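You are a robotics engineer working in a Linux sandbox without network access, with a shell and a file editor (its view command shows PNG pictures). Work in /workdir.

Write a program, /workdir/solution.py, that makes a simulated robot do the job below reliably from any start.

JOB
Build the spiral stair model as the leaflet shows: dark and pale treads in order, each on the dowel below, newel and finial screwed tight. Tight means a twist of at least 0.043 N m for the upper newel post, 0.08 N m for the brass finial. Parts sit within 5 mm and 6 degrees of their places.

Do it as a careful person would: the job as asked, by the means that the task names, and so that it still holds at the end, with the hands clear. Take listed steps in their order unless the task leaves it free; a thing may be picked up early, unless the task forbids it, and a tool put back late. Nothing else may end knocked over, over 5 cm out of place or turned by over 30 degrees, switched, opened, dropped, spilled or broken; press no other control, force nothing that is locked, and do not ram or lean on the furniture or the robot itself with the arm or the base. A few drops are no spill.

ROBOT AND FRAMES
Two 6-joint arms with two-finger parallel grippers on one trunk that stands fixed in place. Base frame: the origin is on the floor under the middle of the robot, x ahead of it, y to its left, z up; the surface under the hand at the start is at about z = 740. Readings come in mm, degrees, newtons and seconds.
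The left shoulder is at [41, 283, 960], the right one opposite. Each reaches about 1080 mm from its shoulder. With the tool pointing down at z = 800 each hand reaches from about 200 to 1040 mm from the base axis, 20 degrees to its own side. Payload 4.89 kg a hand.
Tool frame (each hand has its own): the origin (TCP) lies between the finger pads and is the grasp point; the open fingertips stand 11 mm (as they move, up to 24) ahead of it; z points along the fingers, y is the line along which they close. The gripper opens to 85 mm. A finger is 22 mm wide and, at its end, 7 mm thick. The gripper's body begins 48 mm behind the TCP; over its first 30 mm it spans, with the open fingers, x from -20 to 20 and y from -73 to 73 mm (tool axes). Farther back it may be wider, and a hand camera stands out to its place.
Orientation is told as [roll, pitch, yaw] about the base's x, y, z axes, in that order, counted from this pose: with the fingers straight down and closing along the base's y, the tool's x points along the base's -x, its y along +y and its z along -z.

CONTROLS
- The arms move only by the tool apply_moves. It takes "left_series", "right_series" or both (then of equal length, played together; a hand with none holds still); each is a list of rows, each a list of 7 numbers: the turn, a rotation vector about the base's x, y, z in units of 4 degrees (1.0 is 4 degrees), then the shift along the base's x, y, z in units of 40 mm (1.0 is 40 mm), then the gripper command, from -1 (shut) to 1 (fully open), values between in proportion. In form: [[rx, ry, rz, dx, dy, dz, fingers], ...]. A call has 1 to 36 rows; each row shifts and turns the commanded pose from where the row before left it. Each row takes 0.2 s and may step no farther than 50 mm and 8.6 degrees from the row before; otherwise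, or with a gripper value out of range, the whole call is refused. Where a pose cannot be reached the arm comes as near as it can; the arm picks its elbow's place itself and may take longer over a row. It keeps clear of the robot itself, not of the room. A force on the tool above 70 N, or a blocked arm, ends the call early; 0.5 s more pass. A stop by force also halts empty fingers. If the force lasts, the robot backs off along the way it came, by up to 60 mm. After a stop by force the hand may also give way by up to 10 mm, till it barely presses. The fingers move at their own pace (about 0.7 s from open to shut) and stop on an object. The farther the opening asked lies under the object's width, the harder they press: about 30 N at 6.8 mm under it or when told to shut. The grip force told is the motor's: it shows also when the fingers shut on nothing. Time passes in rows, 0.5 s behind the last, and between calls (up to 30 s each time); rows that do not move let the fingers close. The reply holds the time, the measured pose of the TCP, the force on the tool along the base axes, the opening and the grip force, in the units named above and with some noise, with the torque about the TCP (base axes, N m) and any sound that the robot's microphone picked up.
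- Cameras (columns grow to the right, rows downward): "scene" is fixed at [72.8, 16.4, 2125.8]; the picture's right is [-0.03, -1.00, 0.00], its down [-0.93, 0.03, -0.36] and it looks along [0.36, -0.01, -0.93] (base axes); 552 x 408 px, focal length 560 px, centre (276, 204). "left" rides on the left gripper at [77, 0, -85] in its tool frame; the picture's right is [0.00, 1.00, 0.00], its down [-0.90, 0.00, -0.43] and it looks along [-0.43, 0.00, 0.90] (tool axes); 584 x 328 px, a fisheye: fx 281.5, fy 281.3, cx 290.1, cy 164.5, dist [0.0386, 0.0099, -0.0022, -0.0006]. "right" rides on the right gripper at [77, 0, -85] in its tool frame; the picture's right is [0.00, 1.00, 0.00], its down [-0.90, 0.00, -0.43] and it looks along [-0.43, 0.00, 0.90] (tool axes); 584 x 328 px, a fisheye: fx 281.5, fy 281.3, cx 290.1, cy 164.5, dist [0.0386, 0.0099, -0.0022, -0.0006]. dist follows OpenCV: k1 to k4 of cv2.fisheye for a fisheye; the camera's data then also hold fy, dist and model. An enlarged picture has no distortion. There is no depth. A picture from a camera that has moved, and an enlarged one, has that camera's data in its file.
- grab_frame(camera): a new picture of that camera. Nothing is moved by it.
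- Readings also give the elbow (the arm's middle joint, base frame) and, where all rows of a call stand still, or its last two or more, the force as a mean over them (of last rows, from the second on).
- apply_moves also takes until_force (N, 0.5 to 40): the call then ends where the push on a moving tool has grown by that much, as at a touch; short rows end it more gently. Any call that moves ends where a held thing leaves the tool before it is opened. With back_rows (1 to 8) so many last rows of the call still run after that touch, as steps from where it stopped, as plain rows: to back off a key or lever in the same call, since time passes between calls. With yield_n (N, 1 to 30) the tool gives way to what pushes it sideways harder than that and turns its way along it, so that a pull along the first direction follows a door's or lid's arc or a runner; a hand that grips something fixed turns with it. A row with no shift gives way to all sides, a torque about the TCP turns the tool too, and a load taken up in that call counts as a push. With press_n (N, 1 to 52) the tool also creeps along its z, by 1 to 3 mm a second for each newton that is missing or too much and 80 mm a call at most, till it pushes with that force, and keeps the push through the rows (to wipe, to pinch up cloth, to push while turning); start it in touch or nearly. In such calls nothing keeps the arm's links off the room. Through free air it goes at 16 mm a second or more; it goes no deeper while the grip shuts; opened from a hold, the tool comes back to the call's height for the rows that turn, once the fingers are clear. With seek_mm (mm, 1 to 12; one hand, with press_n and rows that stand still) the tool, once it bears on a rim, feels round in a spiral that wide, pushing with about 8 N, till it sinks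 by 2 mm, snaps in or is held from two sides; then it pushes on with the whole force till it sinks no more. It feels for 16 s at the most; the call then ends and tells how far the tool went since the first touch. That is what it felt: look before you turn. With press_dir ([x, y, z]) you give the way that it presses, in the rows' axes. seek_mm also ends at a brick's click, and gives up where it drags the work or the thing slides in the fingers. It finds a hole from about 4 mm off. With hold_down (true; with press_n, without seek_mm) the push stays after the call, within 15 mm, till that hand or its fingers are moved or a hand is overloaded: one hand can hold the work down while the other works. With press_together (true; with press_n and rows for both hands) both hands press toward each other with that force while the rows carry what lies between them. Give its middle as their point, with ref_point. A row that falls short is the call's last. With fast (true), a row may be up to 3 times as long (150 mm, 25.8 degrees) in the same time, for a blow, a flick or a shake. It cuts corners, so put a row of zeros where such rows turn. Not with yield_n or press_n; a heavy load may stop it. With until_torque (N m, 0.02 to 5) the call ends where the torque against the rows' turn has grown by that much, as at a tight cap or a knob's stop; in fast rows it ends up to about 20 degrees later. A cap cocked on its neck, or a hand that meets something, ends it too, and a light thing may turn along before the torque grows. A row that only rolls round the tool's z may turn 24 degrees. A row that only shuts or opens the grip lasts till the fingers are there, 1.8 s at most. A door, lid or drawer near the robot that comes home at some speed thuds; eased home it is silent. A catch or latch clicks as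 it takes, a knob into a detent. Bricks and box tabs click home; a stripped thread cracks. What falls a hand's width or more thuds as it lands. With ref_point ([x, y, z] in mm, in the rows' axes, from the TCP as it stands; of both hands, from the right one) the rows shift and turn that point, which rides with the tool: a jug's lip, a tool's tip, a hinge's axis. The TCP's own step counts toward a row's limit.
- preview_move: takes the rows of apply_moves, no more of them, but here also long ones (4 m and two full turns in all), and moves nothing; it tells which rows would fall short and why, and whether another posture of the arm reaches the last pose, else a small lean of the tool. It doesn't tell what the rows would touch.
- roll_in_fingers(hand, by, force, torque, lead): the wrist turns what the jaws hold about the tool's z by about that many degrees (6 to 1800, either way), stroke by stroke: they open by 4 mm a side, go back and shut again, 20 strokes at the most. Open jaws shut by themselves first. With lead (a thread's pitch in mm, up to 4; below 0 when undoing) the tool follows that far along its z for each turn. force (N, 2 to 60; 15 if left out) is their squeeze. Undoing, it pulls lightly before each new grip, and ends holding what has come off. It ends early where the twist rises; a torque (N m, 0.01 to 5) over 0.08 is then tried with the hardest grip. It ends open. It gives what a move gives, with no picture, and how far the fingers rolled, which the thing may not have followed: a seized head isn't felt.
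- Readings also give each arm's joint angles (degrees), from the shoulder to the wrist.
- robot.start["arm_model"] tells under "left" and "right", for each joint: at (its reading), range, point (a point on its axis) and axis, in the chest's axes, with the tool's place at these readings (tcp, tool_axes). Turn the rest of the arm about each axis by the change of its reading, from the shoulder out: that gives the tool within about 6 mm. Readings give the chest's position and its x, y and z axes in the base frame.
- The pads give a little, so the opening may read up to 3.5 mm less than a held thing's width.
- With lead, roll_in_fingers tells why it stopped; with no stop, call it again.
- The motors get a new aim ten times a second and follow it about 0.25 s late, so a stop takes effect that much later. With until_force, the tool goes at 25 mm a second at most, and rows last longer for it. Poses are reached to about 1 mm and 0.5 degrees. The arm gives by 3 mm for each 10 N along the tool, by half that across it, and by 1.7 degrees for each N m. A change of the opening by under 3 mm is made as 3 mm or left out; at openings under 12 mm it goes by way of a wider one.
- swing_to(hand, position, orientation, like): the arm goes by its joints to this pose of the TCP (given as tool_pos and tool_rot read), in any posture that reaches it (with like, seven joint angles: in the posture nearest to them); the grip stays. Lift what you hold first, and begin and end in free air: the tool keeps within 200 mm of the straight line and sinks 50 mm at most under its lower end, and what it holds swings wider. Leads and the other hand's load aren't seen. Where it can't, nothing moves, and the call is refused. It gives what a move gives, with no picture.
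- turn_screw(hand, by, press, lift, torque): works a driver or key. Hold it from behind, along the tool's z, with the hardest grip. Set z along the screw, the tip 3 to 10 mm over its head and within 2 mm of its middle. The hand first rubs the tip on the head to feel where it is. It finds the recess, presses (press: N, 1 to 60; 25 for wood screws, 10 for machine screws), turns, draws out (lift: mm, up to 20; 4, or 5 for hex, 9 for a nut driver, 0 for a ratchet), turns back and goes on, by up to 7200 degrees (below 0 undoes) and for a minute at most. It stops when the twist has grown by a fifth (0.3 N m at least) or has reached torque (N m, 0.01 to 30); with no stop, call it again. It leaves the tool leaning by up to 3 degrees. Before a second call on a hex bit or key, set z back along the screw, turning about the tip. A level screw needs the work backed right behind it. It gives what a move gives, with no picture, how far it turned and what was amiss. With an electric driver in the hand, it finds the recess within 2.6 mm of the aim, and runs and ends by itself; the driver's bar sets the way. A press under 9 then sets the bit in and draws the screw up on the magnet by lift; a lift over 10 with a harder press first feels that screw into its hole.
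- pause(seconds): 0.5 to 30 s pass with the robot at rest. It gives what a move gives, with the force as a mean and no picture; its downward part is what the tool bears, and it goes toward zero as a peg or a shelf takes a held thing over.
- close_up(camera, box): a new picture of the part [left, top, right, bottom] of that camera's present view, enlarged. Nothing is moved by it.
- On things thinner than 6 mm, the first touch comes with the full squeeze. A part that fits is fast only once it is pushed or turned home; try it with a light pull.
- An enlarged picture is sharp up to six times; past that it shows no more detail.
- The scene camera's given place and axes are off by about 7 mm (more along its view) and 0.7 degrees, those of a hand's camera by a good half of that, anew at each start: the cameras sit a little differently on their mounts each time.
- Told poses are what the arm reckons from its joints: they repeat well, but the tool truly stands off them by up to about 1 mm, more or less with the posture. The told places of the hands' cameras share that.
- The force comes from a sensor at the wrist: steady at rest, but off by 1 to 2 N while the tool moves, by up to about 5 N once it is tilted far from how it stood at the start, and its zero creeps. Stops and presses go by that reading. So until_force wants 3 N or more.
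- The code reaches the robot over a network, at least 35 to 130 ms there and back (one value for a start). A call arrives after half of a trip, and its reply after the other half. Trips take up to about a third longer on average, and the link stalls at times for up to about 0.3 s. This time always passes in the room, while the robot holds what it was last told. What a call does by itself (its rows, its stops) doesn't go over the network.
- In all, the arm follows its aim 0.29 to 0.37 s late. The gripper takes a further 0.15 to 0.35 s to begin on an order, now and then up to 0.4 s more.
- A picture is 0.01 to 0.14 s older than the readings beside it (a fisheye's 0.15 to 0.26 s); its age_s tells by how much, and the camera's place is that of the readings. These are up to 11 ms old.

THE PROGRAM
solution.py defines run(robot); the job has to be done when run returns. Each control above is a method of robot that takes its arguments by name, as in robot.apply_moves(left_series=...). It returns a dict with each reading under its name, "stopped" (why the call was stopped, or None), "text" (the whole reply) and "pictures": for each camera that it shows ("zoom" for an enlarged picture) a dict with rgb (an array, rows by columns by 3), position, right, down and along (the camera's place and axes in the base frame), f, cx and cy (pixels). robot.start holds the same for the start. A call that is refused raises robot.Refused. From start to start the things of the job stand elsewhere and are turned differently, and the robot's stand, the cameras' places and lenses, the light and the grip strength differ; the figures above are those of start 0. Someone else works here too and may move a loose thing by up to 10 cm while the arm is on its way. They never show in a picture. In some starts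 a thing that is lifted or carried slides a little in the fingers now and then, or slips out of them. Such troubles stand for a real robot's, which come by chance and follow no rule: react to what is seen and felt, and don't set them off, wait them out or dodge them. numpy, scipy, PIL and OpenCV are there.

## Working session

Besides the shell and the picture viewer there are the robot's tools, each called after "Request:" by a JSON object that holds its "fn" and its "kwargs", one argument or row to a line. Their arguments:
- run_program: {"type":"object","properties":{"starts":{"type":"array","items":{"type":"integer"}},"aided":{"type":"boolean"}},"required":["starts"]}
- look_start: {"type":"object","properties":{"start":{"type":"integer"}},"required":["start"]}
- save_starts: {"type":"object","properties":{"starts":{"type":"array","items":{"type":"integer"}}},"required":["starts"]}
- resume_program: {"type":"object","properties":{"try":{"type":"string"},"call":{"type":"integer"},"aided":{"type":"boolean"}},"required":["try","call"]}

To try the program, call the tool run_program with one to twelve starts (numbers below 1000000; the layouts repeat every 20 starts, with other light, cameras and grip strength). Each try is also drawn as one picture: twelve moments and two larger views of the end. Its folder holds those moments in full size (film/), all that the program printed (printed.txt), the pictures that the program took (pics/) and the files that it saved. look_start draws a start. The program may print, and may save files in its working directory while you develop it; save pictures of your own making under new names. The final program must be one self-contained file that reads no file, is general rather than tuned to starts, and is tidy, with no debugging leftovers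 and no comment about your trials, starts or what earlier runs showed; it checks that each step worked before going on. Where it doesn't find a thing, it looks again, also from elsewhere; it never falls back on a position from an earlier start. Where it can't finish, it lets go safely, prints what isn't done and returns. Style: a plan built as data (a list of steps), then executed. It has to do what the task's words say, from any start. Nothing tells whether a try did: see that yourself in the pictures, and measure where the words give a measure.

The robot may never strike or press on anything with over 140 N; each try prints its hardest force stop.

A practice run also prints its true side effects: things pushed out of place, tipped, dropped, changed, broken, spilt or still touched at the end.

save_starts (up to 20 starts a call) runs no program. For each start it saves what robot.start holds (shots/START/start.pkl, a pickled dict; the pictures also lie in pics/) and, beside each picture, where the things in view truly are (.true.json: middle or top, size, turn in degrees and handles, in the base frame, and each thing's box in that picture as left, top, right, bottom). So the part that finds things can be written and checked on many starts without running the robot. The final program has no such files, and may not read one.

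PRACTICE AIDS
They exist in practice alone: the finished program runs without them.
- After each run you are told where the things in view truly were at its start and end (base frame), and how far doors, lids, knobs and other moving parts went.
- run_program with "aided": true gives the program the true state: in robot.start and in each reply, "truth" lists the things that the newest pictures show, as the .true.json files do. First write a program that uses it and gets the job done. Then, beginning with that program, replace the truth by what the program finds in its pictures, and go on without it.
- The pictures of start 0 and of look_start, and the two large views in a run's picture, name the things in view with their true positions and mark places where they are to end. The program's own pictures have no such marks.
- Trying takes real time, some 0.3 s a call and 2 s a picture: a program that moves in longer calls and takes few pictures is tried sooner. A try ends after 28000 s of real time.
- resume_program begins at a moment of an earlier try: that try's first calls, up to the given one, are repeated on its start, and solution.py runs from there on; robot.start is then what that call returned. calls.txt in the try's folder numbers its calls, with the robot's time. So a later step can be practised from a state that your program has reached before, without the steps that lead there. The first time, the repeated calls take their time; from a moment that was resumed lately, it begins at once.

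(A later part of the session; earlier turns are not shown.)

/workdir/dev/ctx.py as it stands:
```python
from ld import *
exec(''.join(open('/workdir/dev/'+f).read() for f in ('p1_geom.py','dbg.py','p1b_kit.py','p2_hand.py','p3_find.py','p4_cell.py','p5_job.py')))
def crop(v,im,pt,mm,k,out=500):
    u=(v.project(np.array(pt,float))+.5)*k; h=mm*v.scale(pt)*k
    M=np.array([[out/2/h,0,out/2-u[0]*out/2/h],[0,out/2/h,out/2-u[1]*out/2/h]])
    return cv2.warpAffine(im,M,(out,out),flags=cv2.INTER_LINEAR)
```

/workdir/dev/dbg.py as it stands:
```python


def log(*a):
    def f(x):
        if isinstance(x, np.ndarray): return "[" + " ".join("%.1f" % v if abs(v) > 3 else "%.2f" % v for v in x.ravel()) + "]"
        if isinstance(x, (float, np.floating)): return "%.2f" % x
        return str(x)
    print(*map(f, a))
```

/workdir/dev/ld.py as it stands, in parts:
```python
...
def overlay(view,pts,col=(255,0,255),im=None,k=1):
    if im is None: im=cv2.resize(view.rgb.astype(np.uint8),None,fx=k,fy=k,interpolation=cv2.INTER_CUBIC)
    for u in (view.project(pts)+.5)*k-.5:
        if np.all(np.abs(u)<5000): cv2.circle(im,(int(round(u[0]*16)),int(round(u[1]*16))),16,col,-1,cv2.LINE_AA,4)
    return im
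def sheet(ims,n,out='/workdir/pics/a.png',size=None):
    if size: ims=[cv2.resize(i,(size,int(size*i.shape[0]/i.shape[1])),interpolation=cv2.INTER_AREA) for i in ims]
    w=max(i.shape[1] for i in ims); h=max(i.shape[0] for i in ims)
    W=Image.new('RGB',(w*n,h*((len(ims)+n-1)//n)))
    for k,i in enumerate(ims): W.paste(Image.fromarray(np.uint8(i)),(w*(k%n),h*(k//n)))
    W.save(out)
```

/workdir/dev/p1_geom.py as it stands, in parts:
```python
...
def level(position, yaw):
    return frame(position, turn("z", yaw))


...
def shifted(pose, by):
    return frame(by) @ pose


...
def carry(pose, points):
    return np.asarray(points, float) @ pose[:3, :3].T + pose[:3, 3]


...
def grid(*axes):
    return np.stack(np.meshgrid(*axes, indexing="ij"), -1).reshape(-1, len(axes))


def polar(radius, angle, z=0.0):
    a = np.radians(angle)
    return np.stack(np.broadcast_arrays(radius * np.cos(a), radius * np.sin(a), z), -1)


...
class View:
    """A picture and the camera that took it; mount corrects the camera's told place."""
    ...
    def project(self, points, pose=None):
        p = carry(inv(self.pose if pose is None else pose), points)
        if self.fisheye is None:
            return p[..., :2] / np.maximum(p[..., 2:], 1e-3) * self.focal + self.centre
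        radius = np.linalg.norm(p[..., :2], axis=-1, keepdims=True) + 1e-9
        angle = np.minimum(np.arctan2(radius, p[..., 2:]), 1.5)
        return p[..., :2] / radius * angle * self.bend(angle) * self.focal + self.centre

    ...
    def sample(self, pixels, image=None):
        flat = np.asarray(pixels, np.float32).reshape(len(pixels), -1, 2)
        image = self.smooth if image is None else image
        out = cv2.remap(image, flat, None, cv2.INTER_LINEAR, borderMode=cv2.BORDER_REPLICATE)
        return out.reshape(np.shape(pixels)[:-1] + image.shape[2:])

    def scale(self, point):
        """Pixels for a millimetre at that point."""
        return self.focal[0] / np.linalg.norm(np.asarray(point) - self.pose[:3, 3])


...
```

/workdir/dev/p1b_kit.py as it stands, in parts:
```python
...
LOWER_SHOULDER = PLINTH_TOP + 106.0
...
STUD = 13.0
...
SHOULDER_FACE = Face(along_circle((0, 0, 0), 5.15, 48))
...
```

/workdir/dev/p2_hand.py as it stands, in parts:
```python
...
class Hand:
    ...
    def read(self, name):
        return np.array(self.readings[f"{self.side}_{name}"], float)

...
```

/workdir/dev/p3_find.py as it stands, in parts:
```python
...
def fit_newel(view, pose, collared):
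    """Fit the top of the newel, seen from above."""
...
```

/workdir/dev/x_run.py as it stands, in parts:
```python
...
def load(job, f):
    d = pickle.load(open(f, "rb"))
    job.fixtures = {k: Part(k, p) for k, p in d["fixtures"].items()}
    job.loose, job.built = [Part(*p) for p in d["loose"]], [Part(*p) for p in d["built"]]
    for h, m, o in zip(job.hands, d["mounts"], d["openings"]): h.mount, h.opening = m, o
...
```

Request:
{"fn": "run_program", "kwargs": {
  "starts": [0]
}}

```text
start 0: the program crashed; ended at 349 s after 147 calls; force stops 0; side effects: stair tread is still touched; picture: runs/017_start0/film.png
truly, at the start (base frame, mm): stair model plinth middle [652.0, 4.0, 810.0], turned -88.0 degrees; dark stair tread middle [584.0, 314.0, 751.0], turned 118.0 degrees; pale stair tread middle [476.0, -60.0, 751.0], turned 68.0 degrees; pale stair tread middle [702.0, -232.0, 751.0], turned 172.0 degrees; pale stair tread middle [427.0, 89.0, 751.0], turned 103.0 degrees; dark stair tread middle [607.0, -360.0, 751.0], turned -90.0 degrees; pale stair tread middle [699.0, 358.0, 751.0], turned 130.0 degrees; pale stair tread middle [726.0, -328.0, 751.0], turned 38.0 degrees; pale stair tread middle [918.0, -62.0, 751.0], turned -115.0 degrees; dark stair tread middle [597.0, -227.0, 751.0], turned -101.0 degrees; pale stair tread middle [880.0, -247.0, 751.0], turned 132.0 degrees; pale stair tread middle [558.0, 168.0, 751.0], turned 21.0 degrees; pale stair tread middle [426.0, -213.0, 751.0], turned -42.0 degrees; stair landing middle [815.0, 114.0, 769.0], turned -91.0 degrees; brass collar middle [710.0, -143.0, 746.0], turned -166.0 degrees; upper newel post middle [820.0, -150.0, 807.0], turned -90.0 degrees
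truly, at the end (base frame, mm): stair model plinth middle [652.0, 4.0, 810.0], turned -88.0 degrees; dark stair tread middle [584.0, 314.0, 751.0], turned 118.0 degrees; pale stair tread middle [618.0, -13.0, 792.0], turned -154.0 degrees; pale stair tread middle [630.0, -66.0, 916.0], turned -106.0 degrees; pale stair tread middle [427.0, 89.0, 751.0], turned 103.0 degrees; dark stair tread middle [607.0, -360.0, 751.0], turned -90.0 degrees; pale stair tread middle [699.0, 358.0, 751.0], turned 130.0 degrees; pale stair tread middle [726.0, -328.0, 751.0], turned 38.0 degrees; pale stair tread middle [918.0, -62.0, 751.0], turned -115.0 degrees; dark stair tread middle [614.0, 3.0, 775.0], turned -179.0 degrees; pale stair tread middle [880.0, -247.0, 751.0], turned 132.0 degrees; pale stair tread middle [628.0, -26.0, 807.0], turned -130.0 degrees; pale stair tread middle [426.0, -213.0, 751.0], turned -42.0 degrees; stair landing middle [815.0, 114.0, 769.0], turned -91.0 degrees; brass collar middle [710.0, -143.0, 746.0], turned -166.0 degrees; upper newel post middle [820.0, -150.0, 807.0], turned -90.0 degrees
stock pa pa pa pa pa pa da pa pa da pa da la br br po
mount left [2.40 -0.51 1.92 -0.02 -0.23 0.03] 6 0.12
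mount right [3.9 -1.47 -2.00 -0.28 -0.45 0.07] 6 0.18
stock pa pa pa pa pa pa pa da pa da pa da la br br po
plinth [651.6 3.4 762.2] 1.66 0.74
dowel -178.34 [0.29 0.27 0.45 0.28]
== state 0 t 119.10 call 50
inspect dark [-0.26 0.23 0.64] 0.21 0.91
grip right (-9, 0, 32) 32.60
sight [0.86 -0.36 0.95] [-0.01 -0.34 0.73] 0.69 newel [-0.52 -0.03] 0.90
on [-0.14 0.27]
   sink 3.33 [2.05 0.05 5.7]
seat 0.33
placed [-0.60 0.41 -2.11] -0.05 0.34 0.85
== state 1 t 186.20 call 78
inspect pale [0.63 0.83 0.25] 0.13 1.00
grip left (-9, 0, 32) 32.60
sight [-0.38 -1.00 0.35] [-0.03 0.08 -0.55] 0.84 newel [-0.14 0.94] 0.79
on [-0.42 -0.46]
stopped left : the force on the tool changed by as much as was asked; the commanded p [648.2 1.70 809.3] [0.30 1.50 2.30]
seat 1.07
placed [-0.42 -0.17 0.75] -0.14 0.08 0.93
== state 2 t 253.80 call 108
inspect pale [-0.42 0.67 0.15] 0.06 1.00
grip left (-9, 0, 32) 32.60
sight [0.25 -0.61 0.13] [-0.01 0.23 -0.87] 0.82 newel [0.74 -0.32] 0.50
on [0.19 -0.38]
stopped left : the force on the tool changed by as much as was asked; the commanded p [650.4 1.40 825.6] [0.90 1.00 1.50]
seat 1.05
placed [0.52 -0.59 0.84] 0.40 0.47 0.83
== state 3 t 307.60 call 133
inspect pale [-0.59 -0.75 -0.17] 0.40 1.00
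grip right (-9, 0, 32) 32.90
sight [-1.47 -0.94 0.54] [0.01 0.05 0.26] 0.81 newel [-0.56 -0.56] 0.46
the newel is not where it was; looking again
Traceback (most recent call last):
  File "solution.py", line 1325, in do
    return getattr(self, action)(kind)
           ~~~~~~~~~~~~~~~~~~~~~^^^^^^
  File "solution.py", line 1273, in stack
    seat = self.sight(hand, seat)
  File "solution.py", line 1219, in sight
    raise Trouble("the newel is not where it was")
<run_path>.Trouble: the newel is not where it was

During handling of the above exception, another exception occurred:

Traceback (most recent call last):
  File "solution.py", line 1364, in run
    job.do(action, kind); save(job, len(job.built))
    ~~~~~~^^^^^^^^^^^^^^
  File "solution.py", line 1328, in do
    self.recover()
    ~~~~~~~~~~~~^^
  File "solution.py", line 1316, in recover
    raise SystemError("still held")
SystemError: still held
```

```bash
cd /workdir; ls runs/017_start0/pics | tail -22; tail -5 runs/017_start0/calls.txt; cat mont.py
```

```text
072_zoom.json
072_zoom.png
081_zoom.json
081_zoom.png
101_zoom.json
101_zoom.png
107_zoom.json
107_zoom.png
116_zoom.json
116_zoom.png
136_zoom.json
136_zoom.png
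141_zoom.json
141_zoom.png
148_zoom.json
148_zoom.png
164_zoom.json
164_zoom.png
170_zoom.json
170_zoom.png
178_zoom.json
178_zoom.png
143 334.9 s apply_moves
144 342.9 s apply_moves
145 346.5 s apply_moves
146 346.6 s close_up
147 348.5 s apply_moves
import sys
from PIL import Image
out=sys.argv[1]; n=int(sys.argv[2]); fs=sys.argv[3:]
ims=[Image.open(f).convert('RGB') for f in fs]
w=max(i.width for i in ims); h=max(i.height for i in ims)
W=Image.new('RGB',(w*n,h*((len(ims)+n-1)//n)))
for k,i in enumerate(ims): W.paste(i,(w*(k%n),h*(k//n)))
W.save(out)
```

```bash
cd /workdir; python3 mont.py pics/a.png 3 runs/017_start0/pics/{072,107,141,170,178,164}_zoom.png; ls -ld --time-style=full-iso runs/00[789]* runs/01*; ls -l --time-style=full-iso runs/017_start0 runs/008_start0 runs/008_start2 runs/008_start18; cat runs/017_start0/calls.txt | awk '{printf "%s:%s:%s ", $1,$2,substr($4,1,2)}'
```

```text
drwxr-xr-x 4 agent agent 4096 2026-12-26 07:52:08.189874539 +0000 runs/007_start0
drwxr-xr-x 4 agent agent 4096 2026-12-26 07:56:27.093885459 +0000 runs/008_start0
drwxr-xr-x 4 agent agent 4096 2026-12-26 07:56:23.485885307 +0000 runs/008_start18
drwxr-xr-x 4 agent agent 4096 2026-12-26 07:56:33.917885747 +0000 runs/008_start2
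drwxr-xr-x 4 agent agent 4096 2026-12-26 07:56:24.085885332 +0000 runs/008_start7
drwxr-xr-x 4 agent agent 4096 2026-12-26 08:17:28.981938683 +0000 runs/009_start0
drwxr-xr-x 4 agent agent 4096 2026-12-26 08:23:15.317953291 +0000 runs/010_start0
drwxr-xr-x 4 agent agent 4096 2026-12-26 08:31:53.101975131 +0000 runs/011_start0
drwxr-xr-x 4 agent agent 4096 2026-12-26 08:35:11.793983511 +0000 runs/012_start0
drwxr-xr-x 3 agent agent 4096 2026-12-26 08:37:52.977990309 +0000 runs/013_start0
drwxr-xr-x 4 agent agent 4096 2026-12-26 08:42:07.330001038 +0000 runs/014_start0
drwxr-xr-x 4 agent agent 4096 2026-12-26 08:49:00.646018471 +0000 runs/015_start0
drwxr-xr-x 3 agent agent 4096 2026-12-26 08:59:41.266045491 +0000 runs/016_start0
drwxr-xr-x 4 agent agent 4096 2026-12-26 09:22:13.434102523 +0000 runs/017_start0
runs/008_start0:
total 1248
-rw-r--r-- 1 agent agent     403 1970-01-01 00:00:00.000000000 +0000 calls.txt
drwxr-xr-x 2 agent agent    4096 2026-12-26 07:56:27.089885459 +0000 film
-rw-r--r-- 1 agent agent 1243237 1970-01-01 00:00:00.000000000 +0000 film.png
drwxr-xr-x 2 agent agent    4096 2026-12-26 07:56:15.138286844 +0000 pics
-rw-r--r-- 1 agent agent       0 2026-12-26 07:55:35.067890653 +0000 printed.txt
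-rw-r--r-- 1 agent agent   16402 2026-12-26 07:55:34.524433535 +0000 solution.py

runs/008_start18:
total 1256
-rw-r--r-- 1 agent agent     403 1970-01-01 00:00:00.000000000 +0000 calls.txt
drwxr-xr-x 2 agent agent    4096 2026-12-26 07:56:23.477885307 +0000 film
-rw-r--r-- 1 agent agent 1250326 1970-01-01 00:00:00.000000000 +0000 film.png
drwxr-xr-x 2 agent agent    4096 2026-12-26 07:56:11.462050514 +0000 pics
-rw-r--r-- 1 agent agent       0 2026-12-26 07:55:32.333745138 +0000 printed.txt
-rw-r--r-- 1 agent agent   16402 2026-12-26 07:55:31.823656873 +0000 solution.py

runs/008_start2:
total 1224
-rw-r--r-- 1 agent agent     403 1970-01-01 00:00:00.000000000 +0000 calls.txt
drwxr-xr-x 2 agent agent    4096 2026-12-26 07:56:33.909885747 +0000 film
-rw-r--r-- 1 agent agent 1220121 1970-01-01 00:00:00.000000000 +0000 film.png
drwxr-xr-x 2 agent agent    4096 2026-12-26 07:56:22.045277194 +0000 pics
-rw-r--r-- 1 agent agent       0 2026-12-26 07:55:38.792414557 +0000 printed.txt
-rw-r--r-- 1 agent agent   16402 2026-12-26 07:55:38.281732582 +0000 solution.py

runs/017_start0:
total 1480
-rw-r--r-- 1 agent agent    3274 1970-01-01 00:00:00.000000000 +0000 calls.txt
drwxr-xr-x 2 agent agent    4096 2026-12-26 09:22:13.418102522 +0000 film
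-rw-r--r-- 1 agent agent 1415181 1970-01-01 00:00:00.000000000 +0000 film.png
drwxr-xr-x 2 agent agent    4096 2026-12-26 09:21:29.793429638 +0000 pics
-rw-r--r-- 1 agent agent    2481 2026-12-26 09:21:32.965182926 +0000 printed.txt
-rw-r--r-- 1 agent agent   64371 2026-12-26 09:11:35.363438969 +0000 solution.py
-rw-r--r-- 1 agent agent    3685 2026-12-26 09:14:42.742083514 +0000 state0.pkl
-rw-r--r-- 1 agent agent    3686 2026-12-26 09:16:43.032386920 +0000 state1.pkl
-rw-r--r-- 1 agent agent    3687 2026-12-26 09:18:41.821142515 +0000 state2.pkl
-rw-r--r-- 1 agent agent    3687 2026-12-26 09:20:27.493563617 +0000 state3.pkl
1:1.2:ap 2:2.9:ap 3:4.2:ap 4:7.3:ap 5:10.2:ap 6:10.2:cl 7:13.3:ap 8:13.4:cl 9:16.5:ap 10:16.6:cl 11:19.1:ap 12:19.2:cl 13:20.4:ap 14:24.1:ap 15:26.6:ap 16:26.7:cl 17:29.4:ap 18:29.5:cl 19:32.6:ap 20:32.7:cl 21:35.6:ap 22:35.6:cl 23:44.6:ap 24:48.9:ap 25:49.0:cl 26:51.7:ap 27:51.8:cl 28:54.6:ap 29:54.7:cl 30:59.4:ap 31:59.5:cl 32:66.3:ap 33:66.5:cl 34:71.2:ap 35:71.2:cl 36:75.9:ap 37:80.6:ap 38:80.7:cl 39:83.2:ap 40:83.3:cl 41:86.1:ap 42:86.2:cl 43:91.0:ap 44:91.0:cl 45:97.9:ap 46:98.0:cl 47:102.6:ap 48:102.7:cl 49:112.9:ap 50:119.1:ap 51:119.1:cl 52:121.3:ap 53:127.2:ap 54:133.7:ap 55:133.8:cl 56:136.8:ap 57:138.8:ap 58:140.5:ap 59:142.8:ap 60:150.7:ap 61:154.6:ap 62:154.7:cl 63:157.0:ap 64:158.2:ap 65:160.9:ap 66:162.0:ap 67:163.0:ap 68:165.3:ap 69:167.6:ap 70:170.1:ap 71:172.5:ap 72:175.0:ap 73:177.0:ap 74:179.3:ap 75:181.2:ap 76:182.2:ap 77:184.3:ap 78:186.2:ap 79:186.2:cl 80:188.2:ap 81:196.2:ap 82:197.6:ap 83:203.8:ap 84:203.8:cl 85:206.8:ap 86:208.8:ap 87:210.7:ap 88:213.0:ap 89:220.9:ap 90:223.0:ap 91:223.1:cl 92:225.1:ap 93:226.2:ap 94:227.3:ap 95:228.6:ap 96:231.2:ap 97:232.3:ap 98:234.6:ap 99:236.8:ap 100:239.3:ap 101:241.8:ap 102:244.0:ap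 103:246.3:ap 104:247.9:ap 105:249.2:ap 106:250.3:ap 107:251.9:ap 108:253.8:ap 109:253.9:cl 110:255.2:ap 111:263.3:ap 112:264.7:ap 113:264.8:cl 114:267.7:ap 115:269.8:ap 116:271.6:ap 117:273.9:ap 118:281.1:ap 119:281.1:cl 120:283.2:ap 121:284.4:ap 122:287.1:ap 123:289.4:ap 124:291.6:ap 125:294.1:ap 126:296.6:ap 127:298.0:ap 128:300.3:ap 129:301.8:ap 130:303.1:ap 131:304.1:ap 132:305.8:ap 133:307.6:ap 134:307.7:cl 135:309.1:ap 136:316.4:ap 137:324.4:ap 138:325.6:ap 139:325.7:cl 140:328.6:ap 141:330.7:ap 142:332.6:ap 143:334.9:ap 144:342.9:ap 145:346.5:ap 146:346.6:cl 147:348.5:ap 
```

View /workdir/pics/a.png

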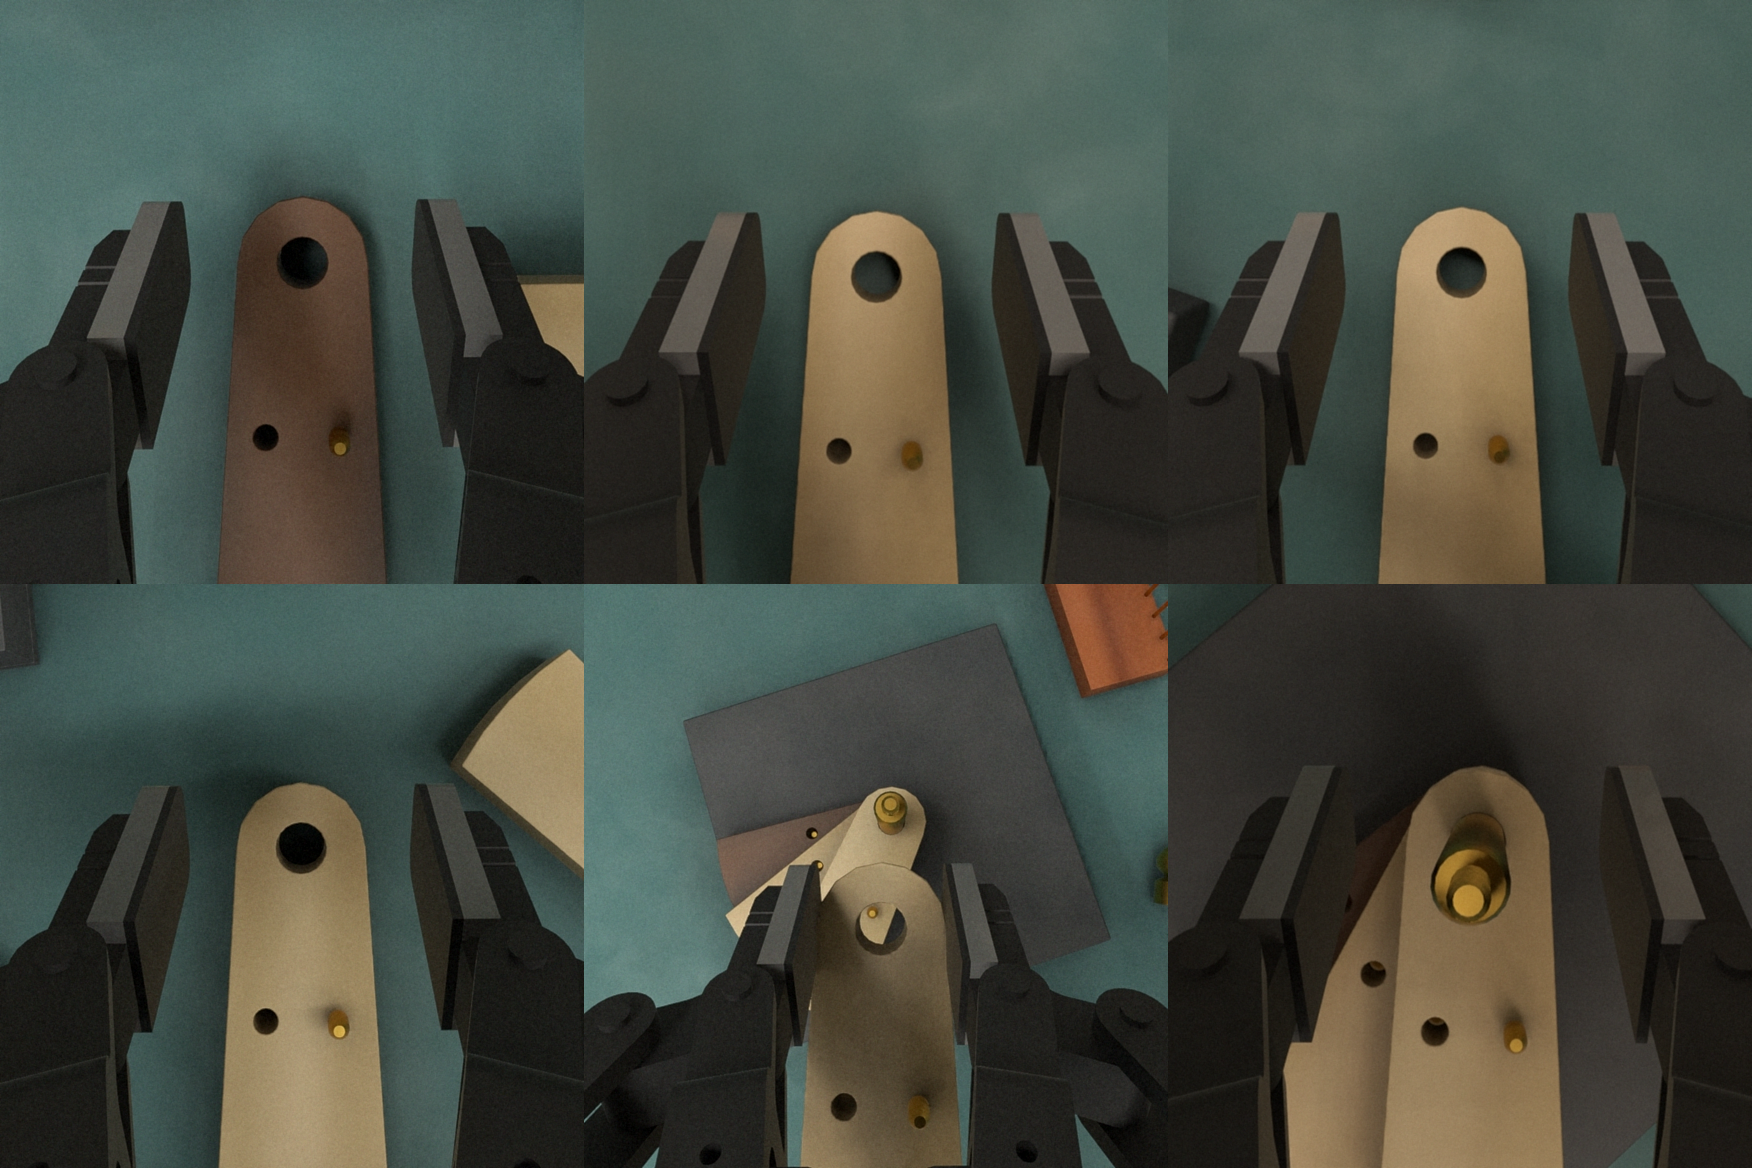

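```bash
cd /workdir/dev; cat > t2.py <<'E'
from ctx import *
st=pickle.load(open('../runs/017_start0/state3.pkl','rb'))
ims=[]
for n,m in (('081',1),('116',0),('148',0),('178',1)):
    v=View(load(f'../runs/017_start0/pics/{n}_zoom'),st['mounts'][m])
    newel=level((*st['fixtures']['plinth'][:2,3],LOWER_SHOULDER),0)
    p,s=fit_newel(v,newel,False); print(p[:3,3],s,v.scale(p[:3,3]))
    im=overlay(v,np.r_[carry(p,SHOULDER_FACE.points[::3]),carry(p,polar(6,np.arange(0,360,20),-1.2)),carry(p,polar(2,np.arange(0,360,40),13))],k=8)
    ims.append(crop(v,im,p[:3,3],14,8))
sheet(ims,4)
E
python3 t2.py
```

```text
[651.11008739   3.40969749 870.00368313] 0.8958333333333334 2.8362673120849804
[650.96599126   4.34976745 870.0061381 ] 0.7916666666666666 2.834712225605603
[651.70865873   4.01904488 870.00082198] 0.5 2.8666436812285245
[651.15452772   3.46351539 870.0020073 ] 0.4583333333333333 2.8442310329557174
```

View /workdir/pics/a.png

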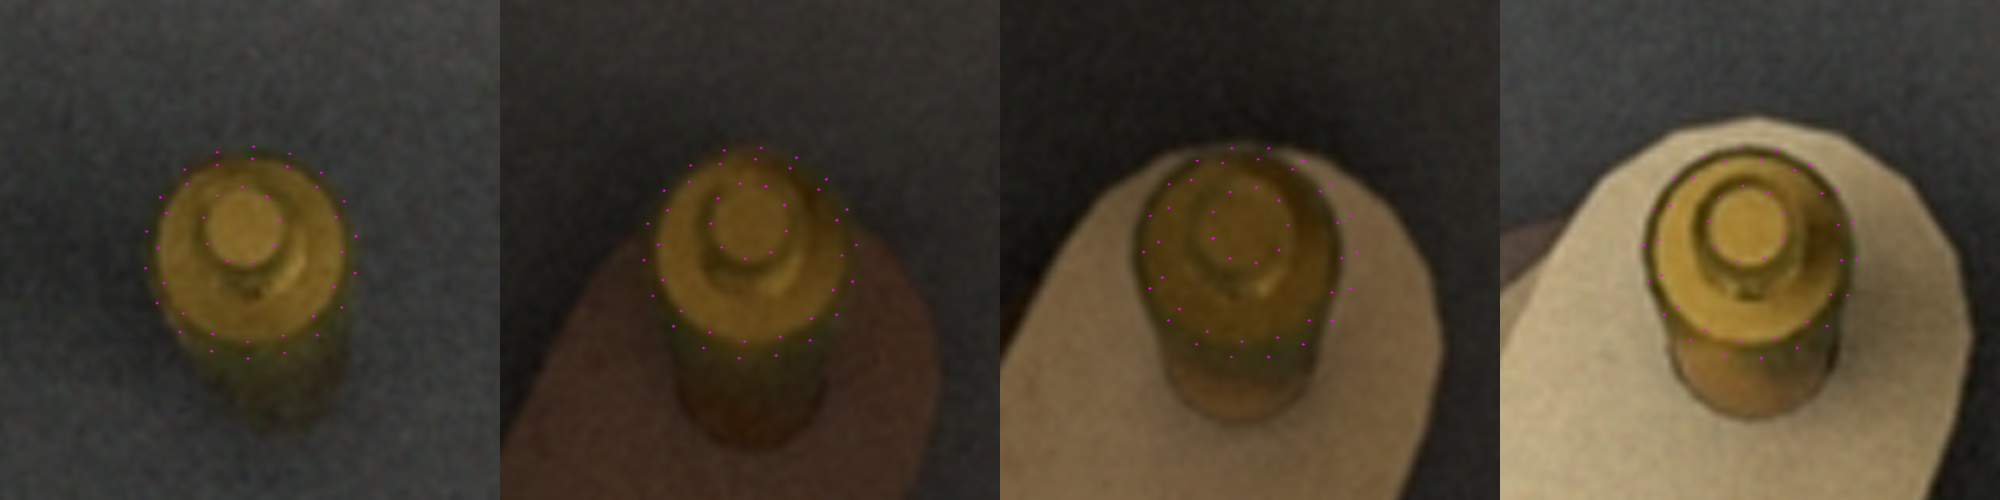

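```bash
cd /workdir/dev; cut -c1-420 ../runs/015_start0/printed.txt | tail -22; cut -c1-420 ../runs/016_start0/printed.txt | tail; cat > t2.py <<'E'
from ctx import *
def fit_newel(view, pose):
    shifts = grid(np.arange(-5, 5, 0.12), np.arange(-5, 5, 0.12), [0])
    light = np.log(view.smooth[..., :2].sum(-1) + 10)
    score = 0
    for radius, z in ((5.2, 0), (2.0, STUD)):
        inner, outer = (view.sample(view.project(carry(pose, shifts[:, None] + polar(radius + by, np.arange(0, 360, 10), z))), light) for by in (-0.3, 0.3))
        score = score + np.tanh((inner - outer) / 0.2).mean(1) / 2
    b=score.argmax(); print('second',score[np.linalg.norm(shifts-shifts[b],axis=1)>1].max())
    return shifted(pose, shifts[b]), score.max()
st=pickle.load(open('../runs/017_start0/state3.pkl','rb'))
ims=[]
for n,m in (('081',1),('116',0),('148',0),('178',1)):
    v=View(load(f'../runs/017_start0/pics/{n}_zoom'),st['mounts'][m])
    newel=level((*st['fixtures']['plinth'][:2,3],LOWER_SHOULDER),0)
    p,s=fit_newel(v,newel); print(p[:3,3],s,v.scale(p[:3,3]))
    im=overlay(v,np.r_[carry(p,SHOULDER_FACE.points[::3]),carry(p,polar(2,np.arange(0,360,40),13))],k=8)
    ims.append(crop(v,im,p[:3,3],10,8,350))
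sheet(ims,4)
E
python3 t2.py
```

```text
[0.96 -0.00 3.4] [-0.02 -0.30 0.71]
{'stopped': None, 'time': 267.9, 'fingers rolled': 360.0, 'strokes': 4}
[1.72 0.16 2.11] [-0.02 0.09 1.07]
{'stopped': None, 'time': 296.4, 'fingers rolled': 360.0, 'strokes': 4}
[1.03 -0.01 0.72] [-0.19 -0.35 1.46]
{'stopped': 'the twist at the wrist rose to the torque asked for', 'time': 353.4, 'fingers rolled': 695.0, 'strokes': 7}
6.1, -27.8, 0.0, 115.4, 87.7, 90.2, -45.9]
left_elbow: [-71.9, 273.0, 1336.1]
right_tool_pos: [651.9, 2.5, 966.4]
right_tool_rot: [0.4, -1.6, 1.8]
right_contact_force: [-0.3, 0.2, 0.2]
right_mean force: [-0.17, 0.17, 0.03]
right_ft_torque: [-0.04, -0.03, 0.01]
right_finger_gap: 18.9
right_finger_force: 0.0
right_joint angles: [25.0, 33.1, 0.0, 73.3, 108.0, 90.2, 23.2]
right_elbow: [266.9, -316.0, 1316.0]
chest position: [-0.1, 0.0, 960.1]
chest axes: [[1.0, 0.0, 0.0], [0.0, 1.0, 0.0], [0.0, 0.0, 1.0]]
fingers rolled: 695.0
strokes: 7
stopped: the twist at the wrist rose to the torque asked for
0.06 [651.7, 2.7, 966.4] {'stopped': 'the twist at the wrist rose to the torque asked for', 'time': 365.1, 'fingers rolled': 1.0, 'strokes': 2}
0.075 [651.3, 2.8, 966.6] {'stopped': 'the twist at the wrist rose to the torque asked for', 'time': 377.1, 'fingers rolled': 1.0, 'strokes': 2}
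0.09 [651.0, 2.9, 966.6] {'stopped': 'the twist at the wrist rose to the torque asked for', 'time': 388.7, 'fingers rolled': 1.0, 'strokes': 2}
0.11 [650.8, 3.4, 966.4] {'stopped': 'the twist at the wrist rose to the torque asked for', 'time': 402.0, 'fingers rolled': 14.0, 'strokes': 2}
0.14 [653.6, 1.8, 967.0] {'stopped': 'the twist at the wrist rose to the torque asked for', 'time': 417.4, 'fingers rolled': 47.0, 'strokes': 2}
0.2 [652.6, 1.4, 966.9] {'stopped': None, 'time': 439.1, 'fingers rolled': 200.0, 'strokes': 3}
0.4 [654.4, -0.3, 967.7] {'stopped': None, 'time': 457.3, 'fingers rolled': 200.0, 'strokes': 2}
second 0.4190402
[651.03025782   3.22687607 870.        ] 0.8078351 2.836438618672705
second 0.47031152
[650.91025782   4.30687607 870.        ] 0.68384147 2.834744678392336
second 0.30068445
[ 6.56190258e+02 -7.33123933e-01  8.70000000e+02] 0.33472732 2.8661465970655473
second 0.34197888
[651.03025782   3.34687607 870.        ] 0.81093377 2.8444248411494844
```

View /workdir/pics/a.png

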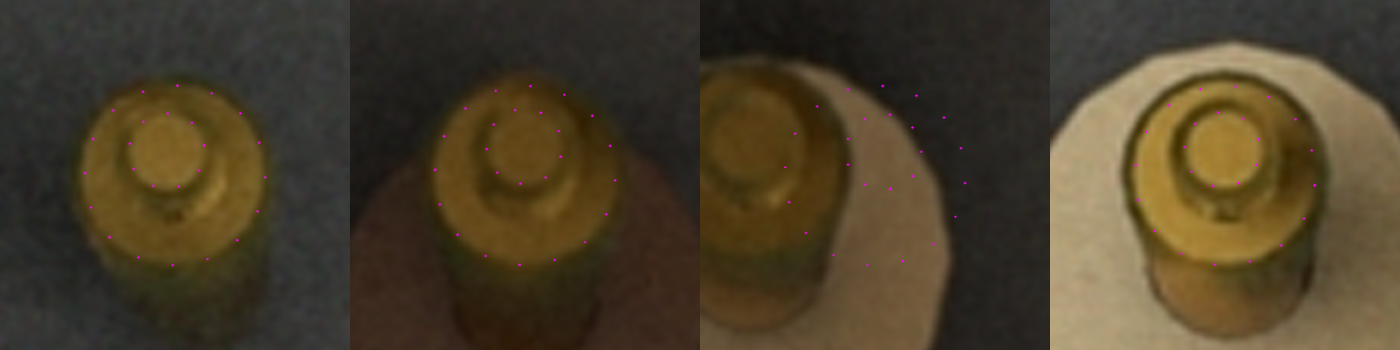

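```bash
cd /workdir/dev; python3 - <<'E'
s=open('t2.py').read()
a=s.index('def fit_newel'); b=s.index('st=pickle')
s=s[:a]+'''def fit_newel(view, pose):
    shifts = grid(np.arange(-5, 5, 0.12), np.arange(-5, 5, 0.12), [0])
    red, green, blue = np.moveaxis(view.smooth, -1, 0)
    yellow, brass = np.log(np.maximum(red - blue, 0) + 20), np.float32(blue + 3 < 0.55 * (green + 8))
    score = 0
    for radius, z in ((5.2, 0), (2.0, STUD)):
        inner, outer = (view.project(carry(pose, shifts[:, None] + polar(radius + by, np.arange(0, 360, 10), z))) for by in (-0.3, 0.3))
        step = view.sample(inner, yellow) - view.sample(outer, yellow)
        score = score + np.mean(np.tanh(step / 0.15) * view.sample(inner, brass), axis=1) / 2
    b=score.argmax(); print('second',score[np.linalg.norm(shifts-shifts[b],axis=1)>1].max())
    return shifted(pose, shifts[b]), score.max()
'''+s[b:]
open('t2.py','w').write(s)
E
python3 t2.py; python3 - <<'E'
from PIL import Image; import numpy as np
a=np.array(Image.open('/workdir/pics/a.png')).astype(float)
for k in range(4):
    for p in ((175,150),(175,235),(300,200)):
        print(k,a[p[1]-4:p[1]+4,350*k+p[0]-4:350*k+p[0]+4].mean((0,1)).round(),end=' ')
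    print()
E
```

```text
second 0.5032944
[651.03025782   3.22687607 870.        ] 0.80695003 2.836438618672705
second 0.51539385
[651.03025782   4.18687607 870.        ] 0.70871425 2.834646651848414
second 0.38049555
[651.03025782   4.30687607 870.        ] 0.5510028 2.8669252678940502
second 0.4022112
[651.15025782   3.22687607 870.        ] 0.8257897 2.8445883733451036
0 [124.  94.  36.] 0 [98. 72. 27.] 0 [57. 55. 52.] 
1 [96. 68. 23.] 1 [97. 70. 25.] 1 [62. 41. 28.] 
2 [89. 64. 22.] 2 [81. 56. 15.] 2 [109.  86.  57.] 
3 [161. 124.  50.] 3 [153. 119.  48.] 3 [102.  85.  58.] 
```

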